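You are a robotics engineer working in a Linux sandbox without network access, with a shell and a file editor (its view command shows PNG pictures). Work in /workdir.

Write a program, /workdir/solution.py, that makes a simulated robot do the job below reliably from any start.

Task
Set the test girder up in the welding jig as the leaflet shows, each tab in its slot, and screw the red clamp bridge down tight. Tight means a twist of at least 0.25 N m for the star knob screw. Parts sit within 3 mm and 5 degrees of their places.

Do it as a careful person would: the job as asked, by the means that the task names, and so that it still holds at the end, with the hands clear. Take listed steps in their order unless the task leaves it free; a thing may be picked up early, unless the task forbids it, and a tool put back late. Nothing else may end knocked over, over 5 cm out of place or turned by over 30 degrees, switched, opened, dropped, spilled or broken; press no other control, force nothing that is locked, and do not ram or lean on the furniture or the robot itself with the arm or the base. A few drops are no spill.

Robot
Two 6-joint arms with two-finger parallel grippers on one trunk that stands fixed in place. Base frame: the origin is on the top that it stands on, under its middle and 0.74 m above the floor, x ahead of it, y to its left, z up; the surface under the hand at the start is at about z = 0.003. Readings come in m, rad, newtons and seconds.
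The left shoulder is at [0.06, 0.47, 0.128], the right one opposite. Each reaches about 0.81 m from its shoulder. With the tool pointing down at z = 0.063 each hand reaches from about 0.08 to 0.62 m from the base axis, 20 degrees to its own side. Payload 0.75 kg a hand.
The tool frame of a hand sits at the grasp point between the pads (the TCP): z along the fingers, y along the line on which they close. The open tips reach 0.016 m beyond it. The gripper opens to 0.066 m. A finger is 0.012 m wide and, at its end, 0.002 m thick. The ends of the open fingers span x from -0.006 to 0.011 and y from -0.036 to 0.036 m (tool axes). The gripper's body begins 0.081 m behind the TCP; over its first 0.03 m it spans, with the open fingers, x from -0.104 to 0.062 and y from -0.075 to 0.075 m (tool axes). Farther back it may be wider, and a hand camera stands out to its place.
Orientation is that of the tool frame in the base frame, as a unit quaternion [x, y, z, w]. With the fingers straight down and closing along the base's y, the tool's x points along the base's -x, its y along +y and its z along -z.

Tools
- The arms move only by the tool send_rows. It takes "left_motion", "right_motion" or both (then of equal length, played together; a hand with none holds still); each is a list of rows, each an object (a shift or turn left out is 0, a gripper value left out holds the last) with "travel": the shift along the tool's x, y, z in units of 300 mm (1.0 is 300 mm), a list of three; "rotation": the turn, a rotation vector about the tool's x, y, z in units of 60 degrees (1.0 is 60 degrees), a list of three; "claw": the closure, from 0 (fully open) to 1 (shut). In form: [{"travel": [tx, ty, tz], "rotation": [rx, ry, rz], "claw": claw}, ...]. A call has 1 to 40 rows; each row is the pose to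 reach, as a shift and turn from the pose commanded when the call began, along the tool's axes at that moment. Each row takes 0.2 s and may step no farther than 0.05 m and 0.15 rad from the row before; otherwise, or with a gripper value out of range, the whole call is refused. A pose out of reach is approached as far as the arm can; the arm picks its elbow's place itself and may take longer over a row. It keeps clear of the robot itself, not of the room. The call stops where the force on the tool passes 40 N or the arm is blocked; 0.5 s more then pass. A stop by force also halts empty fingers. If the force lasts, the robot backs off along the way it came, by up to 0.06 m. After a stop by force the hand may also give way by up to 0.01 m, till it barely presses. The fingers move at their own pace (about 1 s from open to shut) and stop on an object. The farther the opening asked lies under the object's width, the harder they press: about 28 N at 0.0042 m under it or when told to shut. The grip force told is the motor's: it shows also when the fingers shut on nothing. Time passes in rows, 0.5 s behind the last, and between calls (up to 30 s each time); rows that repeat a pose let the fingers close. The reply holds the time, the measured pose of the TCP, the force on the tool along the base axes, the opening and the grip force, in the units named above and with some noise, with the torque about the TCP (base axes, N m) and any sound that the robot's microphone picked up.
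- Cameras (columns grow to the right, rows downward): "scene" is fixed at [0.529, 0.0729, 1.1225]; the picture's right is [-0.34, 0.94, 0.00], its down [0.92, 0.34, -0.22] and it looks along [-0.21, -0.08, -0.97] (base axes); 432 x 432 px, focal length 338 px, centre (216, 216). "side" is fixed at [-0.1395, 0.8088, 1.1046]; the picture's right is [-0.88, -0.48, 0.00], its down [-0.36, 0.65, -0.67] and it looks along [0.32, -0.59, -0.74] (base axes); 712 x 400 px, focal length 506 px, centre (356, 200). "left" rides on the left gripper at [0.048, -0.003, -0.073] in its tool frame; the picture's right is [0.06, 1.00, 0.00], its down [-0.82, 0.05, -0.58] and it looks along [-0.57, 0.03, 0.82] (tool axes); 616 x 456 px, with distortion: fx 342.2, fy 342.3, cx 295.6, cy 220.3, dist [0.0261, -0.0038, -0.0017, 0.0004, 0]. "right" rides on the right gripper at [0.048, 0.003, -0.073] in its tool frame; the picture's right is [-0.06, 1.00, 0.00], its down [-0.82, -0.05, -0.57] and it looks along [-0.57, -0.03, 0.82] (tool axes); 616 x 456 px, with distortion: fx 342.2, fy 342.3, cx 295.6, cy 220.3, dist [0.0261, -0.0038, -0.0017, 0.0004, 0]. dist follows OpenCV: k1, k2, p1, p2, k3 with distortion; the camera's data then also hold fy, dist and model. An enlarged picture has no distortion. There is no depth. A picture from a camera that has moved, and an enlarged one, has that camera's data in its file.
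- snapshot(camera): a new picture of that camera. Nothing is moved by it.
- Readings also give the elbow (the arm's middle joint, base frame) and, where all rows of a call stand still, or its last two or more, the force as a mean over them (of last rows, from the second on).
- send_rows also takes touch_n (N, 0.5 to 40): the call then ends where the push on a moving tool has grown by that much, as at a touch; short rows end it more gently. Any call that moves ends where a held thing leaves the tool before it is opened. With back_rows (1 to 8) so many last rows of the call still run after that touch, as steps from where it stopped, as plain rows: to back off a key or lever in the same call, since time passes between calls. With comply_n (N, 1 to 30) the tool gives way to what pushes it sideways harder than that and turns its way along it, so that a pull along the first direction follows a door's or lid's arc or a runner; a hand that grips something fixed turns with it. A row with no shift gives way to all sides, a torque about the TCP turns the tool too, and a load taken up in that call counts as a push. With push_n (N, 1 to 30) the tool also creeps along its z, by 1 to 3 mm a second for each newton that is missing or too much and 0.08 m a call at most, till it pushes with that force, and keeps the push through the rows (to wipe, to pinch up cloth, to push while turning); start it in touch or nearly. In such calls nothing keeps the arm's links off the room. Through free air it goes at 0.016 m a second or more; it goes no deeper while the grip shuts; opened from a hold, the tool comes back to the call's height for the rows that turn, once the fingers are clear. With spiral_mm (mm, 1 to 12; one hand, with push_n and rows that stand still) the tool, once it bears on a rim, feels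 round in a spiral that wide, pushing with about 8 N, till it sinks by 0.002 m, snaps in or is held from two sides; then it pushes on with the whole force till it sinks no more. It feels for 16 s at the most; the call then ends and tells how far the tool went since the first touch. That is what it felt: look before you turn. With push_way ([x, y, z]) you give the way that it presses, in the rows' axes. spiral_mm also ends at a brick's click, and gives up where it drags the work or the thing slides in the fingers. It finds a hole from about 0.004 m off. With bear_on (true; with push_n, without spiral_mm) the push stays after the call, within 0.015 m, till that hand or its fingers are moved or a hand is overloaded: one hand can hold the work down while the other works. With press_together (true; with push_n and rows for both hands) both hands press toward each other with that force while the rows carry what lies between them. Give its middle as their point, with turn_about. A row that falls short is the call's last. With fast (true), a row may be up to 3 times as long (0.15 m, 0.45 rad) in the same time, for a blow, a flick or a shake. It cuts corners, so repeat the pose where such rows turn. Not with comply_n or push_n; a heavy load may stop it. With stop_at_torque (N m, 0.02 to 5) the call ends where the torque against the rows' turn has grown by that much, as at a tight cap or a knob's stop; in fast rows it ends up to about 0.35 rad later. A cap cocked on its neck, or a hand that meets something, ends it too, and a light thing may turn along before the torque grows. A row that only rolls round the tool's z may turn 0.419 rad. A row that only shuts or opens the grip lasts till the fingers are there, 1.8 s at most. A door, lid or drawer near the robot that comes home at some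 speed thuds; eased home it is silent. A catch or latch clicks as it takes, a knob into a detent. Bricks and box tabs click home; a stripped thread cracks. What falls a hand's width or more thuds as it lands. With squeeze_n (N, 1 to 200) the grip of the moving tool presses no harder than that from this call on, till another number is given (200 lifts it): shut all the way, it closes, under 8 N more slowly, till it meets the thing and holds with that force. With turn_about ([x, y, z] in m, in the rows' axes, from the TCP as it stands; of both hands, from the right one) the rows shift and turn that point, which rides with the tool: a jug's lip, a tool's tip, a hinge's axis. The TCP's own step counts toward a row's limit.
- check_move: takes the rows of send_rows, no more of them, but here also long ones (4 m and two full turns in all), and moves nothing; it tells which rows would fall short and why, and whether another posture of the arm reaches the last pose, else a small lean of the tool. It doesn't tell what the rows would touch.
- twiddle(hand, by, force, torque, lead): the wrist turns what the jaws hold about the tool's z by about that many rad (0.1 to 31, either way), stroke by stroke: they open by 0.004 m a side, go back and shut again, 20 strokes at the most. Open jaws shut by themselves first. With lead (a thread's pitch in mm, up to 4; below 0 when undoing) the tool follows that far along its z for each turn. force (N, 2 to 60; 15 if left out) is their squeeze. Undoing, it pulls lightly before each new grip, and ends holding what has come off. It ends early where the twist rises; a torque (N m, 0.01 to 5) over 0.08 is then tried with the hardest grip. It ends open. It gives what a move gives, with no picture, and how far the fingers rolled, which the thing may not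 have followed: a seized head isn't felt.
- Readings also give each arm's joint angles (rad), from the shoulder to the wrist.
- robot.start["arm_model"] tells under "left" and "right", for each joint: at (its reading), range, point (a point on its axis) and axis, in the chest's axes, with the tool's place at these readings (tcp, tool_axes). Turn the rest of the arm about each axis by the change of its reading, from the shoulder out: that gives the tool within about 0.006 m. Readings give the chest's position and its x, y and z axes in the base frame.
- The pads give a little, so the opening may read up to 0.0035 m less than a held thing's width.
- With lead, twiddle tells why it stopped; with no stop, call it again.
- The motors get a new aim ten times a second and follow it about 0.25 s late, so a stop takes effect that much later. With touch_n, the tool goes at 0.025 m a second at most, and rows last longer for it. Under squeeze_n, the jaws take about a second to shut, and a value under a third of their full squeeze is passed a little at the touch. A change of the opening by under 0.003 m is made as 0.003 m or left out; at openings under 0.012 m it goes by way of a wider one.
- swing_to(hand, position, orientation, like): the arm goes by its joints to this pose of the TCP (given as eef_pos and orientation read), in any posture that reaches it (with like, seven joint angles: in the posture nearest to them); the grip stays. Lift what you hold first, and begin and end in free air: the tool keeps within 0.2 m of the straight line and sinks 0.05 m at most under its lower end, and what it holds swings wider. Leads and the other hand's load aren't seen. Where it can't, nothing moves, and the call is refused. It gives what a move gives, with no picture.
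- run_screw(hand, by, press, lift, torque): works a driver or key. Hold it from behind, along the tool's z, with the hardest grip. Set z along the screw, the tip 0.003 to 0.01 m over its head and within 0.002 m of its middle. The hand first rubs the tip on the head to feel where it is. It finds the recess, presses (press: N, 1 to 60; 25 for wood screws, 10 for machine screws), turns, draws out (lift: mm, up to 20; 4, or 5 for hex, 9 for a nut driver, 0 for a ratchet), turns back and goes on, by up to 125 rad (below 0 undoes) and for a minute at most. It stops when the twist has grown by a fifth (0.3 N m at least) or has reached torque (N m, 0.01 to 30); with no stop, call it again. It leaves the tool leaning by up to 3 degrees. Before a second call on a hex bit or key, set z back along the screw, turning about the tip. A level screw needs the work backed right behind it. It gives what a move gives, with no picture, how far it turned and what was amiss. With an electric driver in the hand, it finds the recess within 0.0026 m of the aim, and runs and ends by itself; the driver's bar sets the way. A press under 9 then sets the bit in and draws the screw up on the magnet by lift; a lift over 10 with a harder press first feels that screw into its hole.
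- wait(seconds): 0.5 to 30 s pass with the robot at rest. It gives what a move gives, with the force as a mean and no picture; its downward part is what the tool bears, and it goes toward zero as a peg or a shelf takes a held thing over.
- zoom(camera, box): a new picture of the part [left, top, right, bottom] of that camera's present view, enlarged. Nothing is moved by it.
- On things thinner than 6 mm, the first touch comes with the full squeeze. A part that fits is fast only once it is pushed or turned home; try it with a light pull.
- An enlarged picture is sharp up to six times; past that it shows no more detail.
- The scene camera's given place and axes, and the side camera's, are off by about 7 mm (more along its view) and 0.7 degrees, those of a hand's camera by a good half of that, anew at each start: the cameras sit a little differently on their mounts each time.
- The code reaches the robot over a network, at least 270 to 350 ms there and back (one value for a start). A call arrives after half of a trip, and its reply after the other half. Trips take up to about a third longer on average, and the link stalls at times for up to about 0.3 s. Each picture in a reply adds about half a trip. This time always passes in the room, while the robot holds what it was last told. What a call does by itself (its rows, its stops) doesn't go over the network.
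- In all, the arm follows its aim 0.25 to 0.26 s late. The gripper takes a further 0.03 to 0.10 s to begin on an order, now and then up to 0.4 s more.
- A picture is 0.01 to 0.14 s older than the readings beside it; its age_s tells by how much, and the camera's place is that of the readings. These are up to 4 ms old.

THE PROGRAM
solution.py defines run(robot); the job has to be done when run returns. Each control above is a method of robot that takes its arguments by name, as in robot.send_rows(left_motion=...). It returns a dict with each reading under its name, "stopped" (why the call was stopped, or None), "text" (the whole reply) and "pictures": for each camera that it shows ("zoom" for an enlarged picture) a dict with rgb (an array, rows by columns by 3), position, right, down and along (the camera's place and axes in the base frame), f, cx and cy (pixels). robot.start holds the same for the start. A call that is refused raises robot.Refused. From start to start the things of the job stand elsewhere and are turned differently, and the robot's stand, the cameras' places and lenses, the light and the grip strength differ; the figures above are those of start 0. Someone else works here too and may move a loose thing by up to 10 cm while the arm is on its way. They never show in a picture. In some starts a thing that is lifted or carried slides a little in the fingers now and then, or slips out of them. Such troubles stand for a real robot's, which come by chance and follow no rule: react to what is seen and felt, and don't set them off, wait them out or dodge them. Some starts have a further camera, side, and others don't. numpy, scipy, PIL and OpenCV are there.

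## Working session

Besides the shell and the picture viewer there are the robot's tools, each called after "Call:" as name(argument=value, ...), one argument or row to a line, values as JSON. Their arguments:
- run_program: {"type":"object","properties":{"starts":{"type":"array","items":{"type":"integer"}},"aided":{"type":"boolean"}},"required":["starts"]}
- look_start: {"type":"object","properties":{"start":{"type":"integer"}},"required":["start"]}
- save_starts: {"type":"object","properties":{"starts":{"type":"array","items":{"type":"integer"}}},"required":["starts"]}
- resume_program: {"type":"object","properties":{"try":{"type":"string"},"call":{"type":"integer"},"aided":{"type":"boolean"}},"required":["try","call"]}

Start 0 reads:
time: 0.0
left_eef_pos: [0.3091, 0.1736, 0.2742]
left_orientation: [0.001, 1.0, 0.004, -0.003]
left_ft_force: [0.2, -0.1, 0.4]
left_torque: [0.01, -0.02, 0.02]
left_gripper_width: 0.066
left_grasp_force: 0.1
left_joint angles: [0.871, 0.117, 0.0, 1.269, 0.0, 1.766, 0.869]
left_elbow: [0.121, 0.3979, 0.419]
right_eef_pos: [0.3401, -0.0987, 0.2193]
right_orientation: [0.001, 1.0, -0.005, -0.003]
right_ft_force: [0.4, 0.7, 1.0]
right_torque: [0.02, 0.03, 0.01]
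right_gripper_width: 0.066
right_grasp_force: 0.0
right_joint angles: [0.925, 0.393, 0.0, 1.056, -0.002, 1.705, 0.927]
right_elbow: [0.162, -0.3339, 0.3819]
chest position: [0.0, 0.0001, 0.1279]
chest axes: [[1.0, -0.0002, 0.0], [0.0002, 1.0, 0.0], [0.0, 0.0, 1.0]]
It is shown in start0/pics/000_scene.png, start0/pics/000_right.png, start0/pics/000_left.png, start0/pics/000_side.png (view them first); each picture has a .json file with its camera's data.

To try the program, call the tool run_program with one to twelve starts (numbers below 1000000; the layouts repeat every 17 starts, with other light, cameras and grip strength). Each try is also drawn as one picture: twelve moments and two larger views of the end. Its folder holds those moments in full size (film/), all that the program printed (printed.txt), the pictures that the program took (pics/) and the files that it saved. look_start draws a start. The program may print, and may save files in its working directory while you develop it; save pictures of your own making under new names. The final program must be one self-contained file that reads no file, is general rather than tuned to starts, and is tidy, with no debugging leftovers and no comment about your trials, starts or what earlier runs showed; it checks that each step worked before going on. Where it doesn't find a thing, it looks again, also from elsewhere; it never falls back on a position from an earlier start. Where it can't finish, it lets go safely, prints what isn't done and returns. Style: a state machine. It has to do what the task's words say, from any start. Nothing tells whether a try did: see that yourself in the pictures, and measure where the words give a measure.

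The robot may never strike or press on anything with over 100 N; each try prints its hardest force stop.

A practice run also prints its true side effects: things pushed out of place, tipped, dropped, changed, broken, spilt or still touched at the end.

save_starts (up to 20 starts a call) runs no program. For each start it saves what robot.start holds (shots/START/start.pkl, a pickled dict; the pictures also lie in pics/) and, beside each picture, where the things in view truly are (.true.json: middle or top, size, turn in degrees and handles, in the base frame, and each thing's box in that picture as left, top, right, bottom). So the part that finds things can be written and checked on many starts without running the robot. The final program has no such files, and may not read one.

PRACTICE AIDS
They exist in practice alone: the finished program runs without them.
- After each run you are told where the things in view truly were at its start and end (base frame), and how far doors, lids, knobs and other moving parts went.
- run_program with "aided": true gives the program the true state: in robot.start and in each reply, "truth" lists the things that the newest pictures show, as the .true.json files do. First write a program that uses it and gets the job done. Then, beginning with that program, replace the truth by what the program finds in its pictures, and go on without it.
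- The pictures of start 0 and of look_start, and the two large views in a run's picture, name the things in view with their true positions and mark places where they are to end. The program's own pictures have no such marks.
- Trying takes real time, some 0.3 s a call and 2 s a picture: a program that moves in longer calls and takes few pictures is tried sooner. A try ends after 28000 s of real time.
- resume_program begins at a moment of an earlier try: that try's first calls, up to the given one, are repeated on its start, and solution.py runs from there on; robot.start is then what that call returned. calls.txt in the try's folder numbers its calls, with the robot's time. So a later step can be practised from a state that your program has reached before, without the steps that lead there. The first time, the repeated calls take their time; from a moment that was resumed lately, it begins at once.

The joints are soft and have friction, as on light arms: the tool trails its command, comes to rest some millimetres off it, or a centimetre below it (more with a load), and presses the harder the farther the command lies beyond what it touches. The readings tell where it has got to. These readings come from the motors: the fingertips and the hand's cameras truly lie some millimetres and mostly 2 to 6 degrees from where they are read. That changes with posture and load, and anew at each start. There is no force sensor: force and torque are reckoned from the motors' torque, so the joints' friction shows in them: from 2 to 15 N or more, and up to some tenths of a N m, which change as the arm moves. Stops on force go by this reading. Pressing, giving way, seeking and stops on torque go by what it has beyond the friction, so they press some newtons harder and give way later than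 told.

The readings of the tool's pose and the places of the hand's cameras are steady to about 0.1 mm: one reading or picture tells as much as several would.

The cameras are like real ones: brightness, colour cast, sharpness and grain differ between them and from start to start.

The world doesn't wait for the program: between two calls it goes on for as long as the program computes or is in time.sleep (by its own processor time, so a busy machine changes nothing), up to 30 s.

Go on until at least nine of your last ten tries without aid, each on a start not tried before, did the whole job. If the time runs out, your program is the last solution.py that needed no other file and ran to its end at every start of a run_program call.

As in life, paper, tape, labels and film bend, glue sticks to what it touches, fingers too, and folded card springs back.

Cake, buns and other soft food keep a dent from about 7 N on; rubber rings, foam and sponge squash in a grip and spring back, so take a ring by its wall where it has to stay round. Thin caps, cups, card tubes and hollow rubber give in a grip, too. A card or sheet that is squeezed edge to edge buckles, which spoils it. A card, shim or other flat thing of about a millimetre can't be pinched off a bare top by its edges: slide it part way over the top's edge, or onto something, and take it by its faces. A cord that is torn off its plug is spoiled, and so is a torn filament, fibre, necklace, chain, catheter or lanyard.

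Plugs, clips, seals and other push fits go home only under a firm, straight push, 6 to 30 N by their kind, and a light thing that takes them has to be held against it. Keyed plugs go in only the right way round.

```bash
cd /workdir; ls -laR . | head -60; for f in start0/pics/*.json; do echo $f; cat $f; echo; done; nproc; free -g; python3 -c "import cv2, scipy, numpy; print(cv2.__version__, scipy.__version__, numpy.__version__)"; pip list 2>/dev/null
```

```text
.:
total 16
drwxr-xr-x  4 agent agent 4096 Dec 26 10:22 .
drwxr-xr-x 22 root  root  4096 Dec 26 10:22 ..
drwxr-xr-x  2 agent agent 4096 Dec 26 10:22 pics
drwxr-xr-x  3 agent agent 4096 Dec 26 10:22 start0

./pics:
total 8
drwxr-xr-x 2 agent agent 4096 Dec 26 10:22 .
drwxr-xr-x 4 agent agent 4096 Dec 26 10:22 ..

./start0:
total 12
drwxr-xr-x 3 agent agent 4096 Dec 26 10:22 .
drwxr-xr-x 4 agent agent 4096 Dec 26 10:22 ..
drwxr-xr-x 2 agent agent 4096 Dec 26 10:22 pics

./start0/pics:
total 1500
drwxr-xr-x 2 agent agent   4096 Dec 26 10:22 .
drwxr-xr-x 3 agent agent   4096 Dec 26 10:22 ..
-rw-r--r-- 1 agent agent    277 Jan  1  1970 000_left.json
-rw-r--r-- 1 agent agent 369730 Jan  1  1970 000_left.png
-rw-r--r-- 1 agent agent    278 Jan  1  1970 000_right.json
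-rw-r--r-- 1 agent agent 359109 Jan  1  1970 000_right.png
-rw-r--r-- 1 agent agent    197 Jan  1  1970 000_scene.json
-rw-r--r-- 1 agent agent 332708 Jan  1  1970 000_scene.png
-rw-r--r-- 1 agent agent    199 Jan  1  1970 000_side.json
-rw-r--r-- 1 agent agent 438546 Jan  1  1970 000_side.png
start0/pics/000_left.json
{"position": [0.2614, 0.1703, 0.3488], "right": [-0.0584, 0.9982, 0.0076], "down": [0.8206, 0.0437, 0.5698], "along": [0.5685, 0.0395, -0.8217], "f": 342.2, "cx": 295.6, "cy": 220.3, "fy": 342.3, "dist": [0.0261, -0.0038, -0.0017, 0.0004, 0], "model": "radial", "age_s": 0.024}
start0/pics/000_right.json
{"position": [0.2927, -0.0959, 0.2924], "right": [0.0621, 0.998, -0.0115], "down": [0.8197, -0.0444, 0.571], "along": [0.5693, -0.0449, -0.8209], "f": 342.2, "cx": 295.6, "cy": 220.3, "fy": 342.3, "dist": [0.0261, -0.0038, -0.0017, 0.0004, 0], "model": "radial", "age_s": 0.032}
start0/pics/000_scene.json
{"position": [0.529, 0.0729, 1.1225], "right": [-0.3437, 0.9391, 0.0], "down": [0.9155, 0.3351, -0.2226], "along": [-0.2091, -0.0765, -0.9749], "f": 338.5, "cx": 216.0, "cy": 216.0, "age_s": 0.043}
start0/pics/000_side.json
{"position": [-0.1395, 0.8088, 1.1046], "right": [-0.8755, -0.4833, 0.0], "down": [-0.3592, 0.6507, -0.669], "along": [0.3233, -0.5857, -0.7432], "f": 506.0, "cx": 356.0, "cy": 200.0, "age_s": 0.027}
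2
               total        used        free      shared  buff/cache   available
Mem:               3           0           3           0           0           3
Swap:              0           0           0
4.12.0 1.16.1 2.3.5
```

View /workdir/start0/pics/000_scene.png

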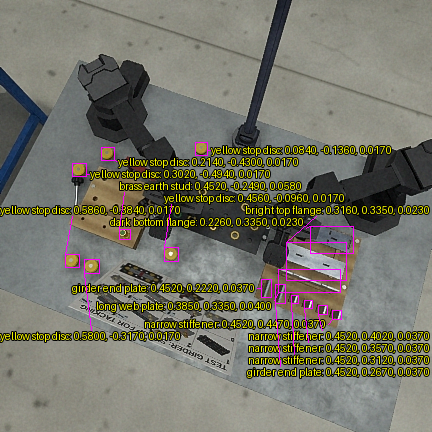

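View /workdir/start0/pics/000_right.png

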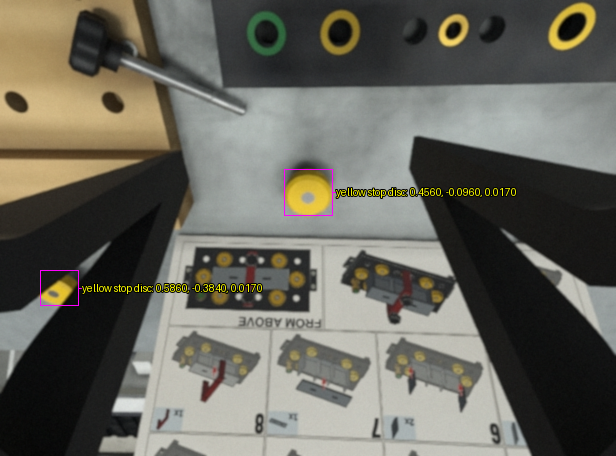

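View /workdir/start0/pics/000_left.png

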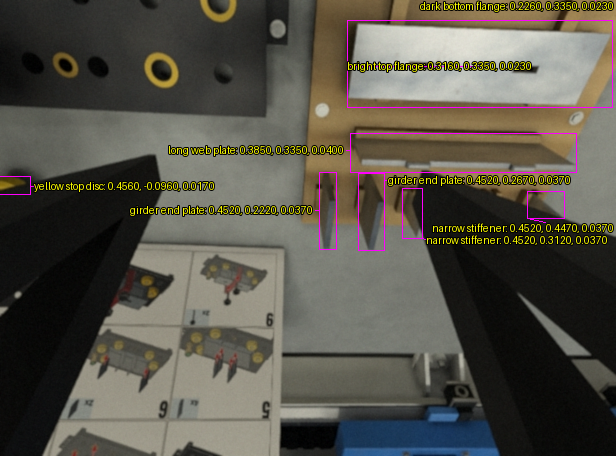

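View /workdir/start0/pics/000_side.png

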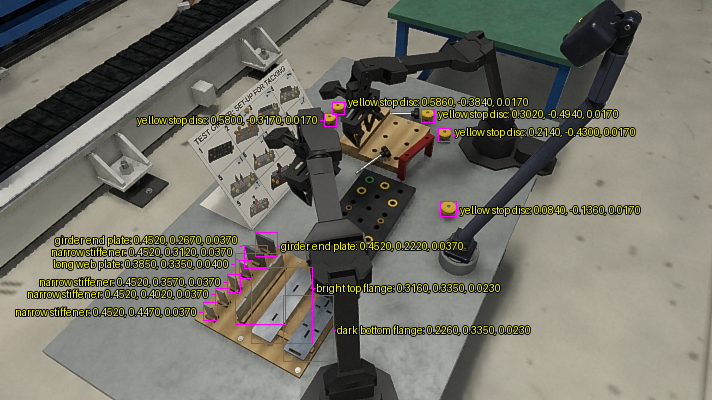

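Call:
save_starts(
  starts=[0,1,2,3,4,5,6,7,8,9,10,11,12,13,14,15,16],
)

```text
shots/0: start.pkl, pics/000_scene.true.json, pics/000_right.true.json, pics/000_left.true.json, pics/000_side.true.json
shots/1: start.pkl, pics/000_scene.true.json, pics/000_right.true.json, pics/000_left.true.json, pics/000_side.true.json
shots/2: start.pkl, pics/000_scene.true.json, pics/000_right.true.json, pics/000_left.true.json, pics/000_side.true.json
shots/3: start.pkl, pics/000_scene.true.json, pics/000_right.true.json, pics/000_left.true.json, pics/000_side.true.json
shots/4: start.pkl, pics/000_scene.true.json, pics/000_right.true.json, pics/000_left.true.json, pics/000_side.true.json
shots/5: start.pkl, pics/000_scene.true.json, pics/000_right.true.json, pics/000_left.true.json, pics/000_side.true.json
shots/6: start.pkl, pics/000_scene.true.json, pics/000_right.true.json, pics/000_left.true.json, pics/000_side.true.json
shots/7: start.pkl, pics/000_scene.true.json, pics/000_right.true.json, pics/000_left.true.json, pics/000_side.true.json
shots/8: start.pkl, pics/000_scene.true.json, pics/000_right.true.json, pics/000_left.true.json, pics/000_side.true.json
shots/9: start.pkl, pics/000_scene.true.json, pics/000_right.true.json, pics/000_left.true.json, pics/000_side.true.json
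shots/10: start.pkl, pics/000_scene.true.json, pics/000_right.true.json, pics/000_left.true.json, pics/000_side.true.json
shots/11: start.pkl, pics/000_scene.true.json, pics/000_right.true.json, pics/000_left.true.json, pics/000_side.true.json
shots/12: start.pkl, pics/000_scene.true.json, pics/000_right.true.json, pics/000_left.true.json, pics/000_side.true.json
shots/13: start.pkl, pics/000_scene.true.json, pics/000_right.true.json, pics/000_left.true.json, pics/000_side.true.json
shots/14: start.pkl, pics/000_scene.true.json, pics/000_right.true.json, pics/000_left.true.json, pics/000_side.true.json
shots/15: start.pkl, pics/000_scene.true.json, pics/000_right.true.json, pics/000_left.true.json, pics/000_side.true.json
shots/16: start.pkl, pics/000_scene.true.json, pics/000_right.true.json, pics/000_left.true.json, pics/000_side.true.json
```

```bash
cd /workdir; ls shots/0 shots/0/pics; cat shots/0/pics/000_scene.true.json; echo; python3 -c "
import pickle
d=pickle.load(open('shots/0/start.pkl','rb'))
for k,v in d.items():
    if k=='pictures':
        for c,p in v.items(): print(c,{a:(b if a!='rgb' else b.shape) for a,b in p.items()})
    else: print(k,repr(v))
"
```

```text
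shots/0:
pics
start.pkl

shots/0/pics:
000_left.json
000_left.png
000_left.true.json
000_right.json
000_right.png
000_right.true.json
000_scene.json
000_scene.png
000_scene.true.json
000_side.json
000_side.png
000_side.true.json
{"time_s": 0.0, "things": [{"name": "dark bottom flange", "centre": [0.226, 0.335, 0.023], "size": [0.206, 0.056, 0.006], "yaw": -90.0, "tilt": 0, "foot_top_z": [0.02, 0.026], "box": [310, 226, 353, 253]}, {"name": "bright top flange", "centre": [0.316, 0.335, 0.023], "size": [0.206, 0.056, 0.006], "yaw": -90.0, "tilt": 0, "foot_top_z": [0.02, 0.026], "box": [286, 242, 346, 280]}, {"name": "long web plate", "centre": [0.385, 0.335, 0.04], "size": [0.185, 0.005, 0.071], "yaw": -90.0, "tilt": 0, "foot_top_z": [0.005, 0.076], "box": [278, 269, 340, 292]}, {"name": "narrow stiffener", "centre": [0.452, 0.447, 0.037], "size": [0.005, 0.024, 0.065], "yaw": -90.0, "tilt": 0, "foot_top_z": [0.005, 0.069], "box": [332, 310, 341, 319]}, {"name": "narrow stiffener", "centre": [0.452, 0.402, 0.037], "size": [0.005, 0.024, 0.065], "yaw": -90.0, "tilt": 0, "foot_top_z": [0.005, 0.069], "box": [318, 305, 327, 314]}, {"name": "narrow stiffener", "centre": [0.452, 0.357, 0.037], "size": [0.005, 0.024, 0.065], "yaw": -90.0, "tilt": 0, "foot_top_z": [0.005, 0.069], "box": [304, 300, 312, 308]}, {"name": "narrow stiffener", "centre": [0.452, 0.312, 0.037], "size": [0.005, 0.024, 0.065], "yaw": -90.0, "tilt": 0, "foot_top_z": [0.005, 0.069], "box": [291, 295, 298, 303]}, {"name": "girder end plate", "centre": [0.452, 0.267, 0.037], "size": [0.006, 0.056, 0.066], "yaw": -90.0, "tilt": 0, "foot_top_z": [0.005, 0.07], "box": [275, 284, 285, 303]}, {"name": "girder end plate", "centre": [0.452, 0.222, 0.037], "size": [0.006, 0.056, 0.066], "yaw": -90.0, "tilt": 0, "foot_top_z":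 [0.005, 0.07], "box": [261, 279, 271, 297]}, {"name": "yellow stop disc", "centre": [0.084, -0.136, 0.017], "size": [0.043, 0.043, 0.034], "yaw": 58.0, "tilt": 0, "foot_top_z": [0.0, 0.034], "box": [195, 142, 207, 155]}, {"name": "yellow stop disc", "centre": [0.586, -0.384, 0.017], "size": [0.043, 0.043, 0.034], "yaw": -176.0, "tilt": 0, "foot_top_z": [0.0, 0.034], "box": [65, 254, 79, 267]}, {"name": "yellow stop disc", "centre": [0.214, -0.43, 0.017], "size": [0.043, 0.043, 0.034], "yaw": -158.0, "tilt": 0, "foot_top_z": [0.0, 0.034], "box": [101, 147, 114, 160]}, {"name": "yellow stop disc", "centre": [0.302, -0.494, 0.017], "size": [0.043, 0.043, 0.034], "yaw": 121.0, "tilt": 0, "foot_top_z": [0.0, 0.034], "box": [72, 163, 86, 176]}, {"name": "yellow stop disc", "centre": [0.456, -0.096, 0.017], "size": [0.043, 0.043, 0.034], "yaw": 162.0, "tilt": 0, "foot_top_z": [0.0, 0.034], "box": [164, 247, 178, 261]}, {"name": "yellow stop disc", "centre": [0.58, -0.317, 0.017], "size": [0.043, 0.043, 0.034], "yaw": 161.0, "tilt": 0, "foot_top_z": [0.0, 0.034], "box": [84, 259, 99, 273]}, {"name": "brass earth stud", "centre": [0.452, -0.249, 0.058], "size": [0.026, 0.026, 0.064], "yaw": -90.0, "tilt": 0, "foot_top_z": [0.026, 0.09], "box": [119, 229, 130, 239]}]}
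stopped None
text 'time: 0.0\nleft_eef_pos: [0.3091, 0.1736, 0.2742]\nleft_orientation: [0.001, 1.0, 0.004, -0.003]\nleft_ft_force: [0.2, -0.1, 0.4]\nleft_torque: [0.01, -0.02, 0.02]\nleft_gripper_width: 0.066\nleft_grasp_force: 0.1\nleft_joint angles: [0.871, 0.117, 0.0, 1.269, 0.0, 1.766, 0.869]\nleft_elbow: [0.121, 0.3979, 0.419]\nright_eef_pos: [0.3401, -0.0987, 0.2193]\nright_orientation: [0.001, 1.0, -0.005, -0.003]\nright_ft_force: [0.4, 0.7, 1.0]\nright_torque: [0.02, 0.03, 0.01]\nright_gripper_width: 0.066\nright_grasp_force: 0.0\nright_joint angles: [0.925, 0.393, 0.0, 1.056, -0.002, 1.705, 0.927]\nright_elbow: [0.162, -0.3339, 0.3819]\nchest position: [0.0, 0.0001, 0.1279]\nchest axes: [[1.0, -0.0002, 0.0], [0.0002, 1.0, 0.0], [0.0, 0.0, 1.0]]'
time 0.0
left_eef_pos [0.3091, 0.1736, 0.2742]
left_orientation [0.001, 1.0, 0.004, -0.003]
left_ft_force [0.2, -0.1, 0.4]
left_torque [0.01, -0.02, 0.02]
left_gripper_width 0.066
left_grasp_force 0.1
left_joint angles [0.871, 0.117, 0.0, 1.269, 0.0, 1.766, 0.869]
left_elbow [0.121, 0.3979, 0.419]
right_eef_pos [0.3401, -0.0987, 0.2193]
right_orientation [0.001, 1.0, -0.005, -0.003]
right_ft_force [0.4, 0.7, 1.0]
right_torque [0.02, 0.03, 0.01]
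right_gripper_width 0.066
right_grasp_force 0.0
right_joint angles [0.925, 0.393, 0.0, 1.056, -0.002, 1.705, 0.927]
right_elbow [0.162, -0.3339, 0.3819]
chest position [0.0, 0.0001, 0.1279]
chest axes [[1.0, -0.0002, 0.0], [0.0002, 1.0, 0.0], [0.0, 0.0, 1.0]]
scene {'position': array([0.529 , 0.0729, 1.1225]), 'right': array([-0.3437,  0.9391,  0.    ]), 'down': array([ 0.9155,  0.3351, -0.2226]), 'along': array([-0.2091, -0.0765, -0.9749]), 'f': 338.5, 'cx': 216.0, 'cy': 216.0, 'age_s': 0.043, 'rgb': (432, 432, 3)}
right {'position': array([ 0.2927, -0.0959,  0.2924]), 'right': array([ 0.0621,  0.998 , -0.0115]), 'down': array([ 0.8197, -0.0444,  0.571 ]), 'along': array([ 0.5693, -0.0449, -0.8209]), 'f': 342.2, 'cx': 295.6, 'cy': 220.3, 'fy': 342.3, 'dist': array([ 0.0261, -0.0038, -0.0017,  0.0004,  0.    ]), 'model': 'radial', 'age_s': 0.032, 'rgb': (456, 616, 3)}
left {'position': array([0.2614, 0.1703, 0.3488]), 'right': array([-0.0584,  0.9982,  0.0076]), 'down': array([0.8206, 0.0437, 0.5698]), 'along': array([ 0.5685,  0.0395, -0.8217]), 'f': 342.2, 'cx': 295.6, 'cy': 220.3, 'fy': 342.3, 'dist': array([ 0.0261, -0.0038, -0.0017,  0.0004,  0.    ]), 'model': 'radial', 'age_s': 0.024, 'rgb': (456, 616, 3)}
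side {'position': array([-0.1395,  0.8088,  1.1046]), 'right': array([-0.8755, -0.4833,  0.    ]), 'down': array([-0.3592,  0.6507, -0.669 ]), 'along': array([ 0.3233, -0.5857, -0.7432]), 'f': 506.0, 'cx': 356.0, 'cy': 200.0, 'age_s': 0.027, 'rgb': (400, 712, 3)}
arm_model {'left': {'at': [0.87144, 0.11764, 0.0, 1.26851, 0.00052, 1.76645, 0.86987], 'range': [[-3.05433, 3.05433], [-1.81514, 1.22173], [0.0, 0.0], [0.03491, 3.10669], [-3.05433, 3.05433], [-1.8326, 2.19911], [-3.05433, 3.05433]], 'point': [[0.06, 0.47, -0.048], [0.06, 0.47, 0.0], [0.06, 0.47, 0.0], [0.1207, 0.3978, 0.291], [0.2473, 0.2473, 0.3277], [0.3106, 0.1721, 0.346], [0.3098, 0.1729, 0.2413]], 'axis': [[0.0, 0.0, -1.0], [0.7653, 0.6437, 0.0], [0.0, 0.0, 0.0], [0.7653, 0.6437, 0.0], [-0.6328, 0.7523, -0.1834], [0.7653, 0.6436, -0.0006], [0.0076, -0.0081, 0.9999]], 'slides': [False, False, False, False, False, False, False], 'tcp': [0.3091, 0.1737, 0.1463], 'tool_axes': [[-1.0, 0.0009, 0.0068], [0.0009, 1.0, 0.0081], [-0.0068, 0.0081, -0.9999]]}, 'right': {'at': [0.9252, 0.3927, 0.0, 1.05558, -0.00122, 1.70519, 0.92607], 'range': [[-3.05433, 3.05433], [-1.81514, 1.22173], [0.0, 0.0], [0.03491, 3.10669], [-3.05433, 3.05433], [-1.8326, 2.19911], [-3.05433, 3.05433]], 'point': [[0.06, -0.47, -0.048], [0.06, -0.47, 0.0], [0.06, -0.47, 0.0], [0.1622, -0.3343, 0.2544], [0.2816, -0.1758, 0.2788], [0.3413, -0.0965, 0.291], [0.3407, -0.0976, 0.1863]], 'axis': [[0.0, 0.0, 1.0], [-0.7988, 0.6016, 0.0], [0.0, 0.0, 0.0], [-0.7988, 0.6016, 0.0], [0.5971, 0.7928, 0.1221], [-0.7987, 0.6017, -0.0012], [-0.0062, -0.0102, -0.9999]], 'slides': [False, False, False, False, False, False, False], 'tcp': [0.3401, -0.0985, 0.0913], 'tool_axes': [[-1.0, 0.0019, 0.0054], [0.0018, 0.9999, -0.0102], [-0.0054, -0.0102, -0.9999]]}}
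```

```bash
cd /workdir; mkdir -p dev; python3 -c "
import cv2, numpy as np, pickle
ims=[]
for s in range(17):
    d=pickle.load(open(f'shots/{s}/start.pkl','rb'))
    im=d['pictures']['scene']['rgb'][:,:,::-1].copy()
    print(s,im.shape,d['pictures']['scene']['position'],d['pictures']['scene']['f'],d['pictures']['left']['f'],d['pictures']['left']['rgb'].shape, d['left_eef_pos'],d['right_eef_pos'], d['chest position'])
    im=cv2.resize(im,(432,432))
    cv2.putText(im,str(s),(5,25),0,1,(0,0,255),2)
    ims.append(im)
ims.append(ims[0]*0)
cv2.imwrite('dev/m1.png',np.vstack([np.hstack(ims[i*3:i*3+3]) for i in range(3)]))
cv2.imwrite('dev/m2.png',np.vstack([np.hstack(ims[9+i*3:9+i*3+3]) for i in range(3)]))
"
```

```text
0 (432, 432, 3) [0.529  0.0729 1.1225] 338.5 342.2 (456, 616, 3) [0.3091, 0.1736, 0.2742] [0.3401, -0.0987, 0.2193] [0.0, 0.0001, 0.1279]
1 (432, 432, 3) [ 0.0248 -0.1372  1.1437] 322.0 342.2 (456, 616, 3) [0.2717, 0.3724, 0.2812] [0.3959, -0.4703, 0.2044] [0.0001, 0.0, 0.128]
2 (432, 432, 3) [ 0.2185 -0.0926  1.2317] 379.7 342.2 (456, 616, 3) [0.2822, 0.3776, 0.305] [0.3955, -0.4701, 0.2044] [-0.0001, 0.0001, 0.1278]
3 (432, 432, 3) [-0.1067 -0.1046  1.1254] 353.6 342.2 (456, 616, 3) [0.2931, 0.2992, 0.3504] [0.3962, -0.4696, 0.2045] [-0.0, -0.0, 0.1278]
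4 (432, 432, 3) [ 0.4735 -0.0415  1.4944] 472.7 342.2 (456, 616, 3) [0.3455, 0.0807, 0.2486] [0.3004, -0.1874, 0.2921] [-0.0001, 0.0001, 0.1278]
5 (432, 432, 3) [0.5464 0.2166 1.4866] 484.2 342.2 (456, 616, 3) [0.3332, 0.2533, 0.2658] [0.3532, -0.0301, 0.2183] [0.0001, -0.0002, 0.128]
6 (432, 432, 3) [ 0.044  -0.2389  1.1232] 370.2 342.2 (456, 616, 3) [0.2948, 0.3608, 0.3394] [0.2899, 0.0023, 0.2181] [0.0001, 0.0001, 0.1281]
7 (432, 432, 3) [0.2892 0.3492 1.0973] 391.9 342.2 (456, 616, 3) [0.3472, 0.2333, 0.2429] [0.3459, -0.0758, 0.2184] [-0.0, 0.0, 0.1279]
8 (432, 432, 3) [ 0.2993 -0.0154  1.2065] 376.3 342.2 (456, 616, 3) [0.3369, 0.3635, 0.2774] [0.3957, -0.4696, 0.2042] [0.0001, -0.0, 0.1281]
9 (432, 432, 3) [ 0.1349 -0.165   1.1905] 385.6 342.2 (456, 616, 3) [0.3061, 0.2852, 0.2944] [0.3523, -0.0389, 0.2178] [-0.0002, -0.0, 0.1278]
10 (432, 432, 3) [0.0706 0.3408 1.1622] 355.7 342.2 (456, 616, 3) [0.3086, 0.2835, 0.3418] [0.403, -0.591, 0.208] [0.0, -0.0001, 0.1279]
11 (432, 432, 3) [ 0.5068 -0.0616  1.144 ] 348.8 342.2 (456, 616, 3) [0.288, 0.2074, 0.3187] [0.3486, -0.063, 0.2187] [0.0001, -0.0001, 0.128]
12 (432, 432, 3) [0.444  0.1202 1.1999] 363.1 342.2 (456, 616, 3) [0.2889, 0.2052, 0.2867] [0.3859, -0.631, 0.2037] [-0.0, -0.0001, 0.128]
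13 (432, 432, 3) [0.2966 0.323  1.4985] 516.4 342.2 (456, 616, 3) [0.3371, 0.2488, 0.2664] [0.3493, -0.0579, 0.2179] [0.0001, 0.0001, 0.128]
14 (432, 432, 3) [0.3198 0.4798 1.4353] 483.5 342.2 (456, 616, 3) [0.309, 0.2828, 0.3101] [0.2859, -0.0493, 0.2508] [-0.0001, 0.0, 0.1277]
15 (432, 432, 3) [ 0.0036 -0.0589  1.1502] 313.5 342.2 (456, 616, 3) [0.3358, 0.4689, 0.3087] [0.3959, -0.4705, 0.2051] [-0.0001, -0.0002, 0.1281]
16 (432, 432, 3) [ 0.2345 -0.0334  1.2369] 385.3 342.2 (456, 616, 3) [0.2729, 0.3731, 0.2865] [0.3959, -0.4696, 0.2045] [0.0001, 0.0001, 0.1278]
```

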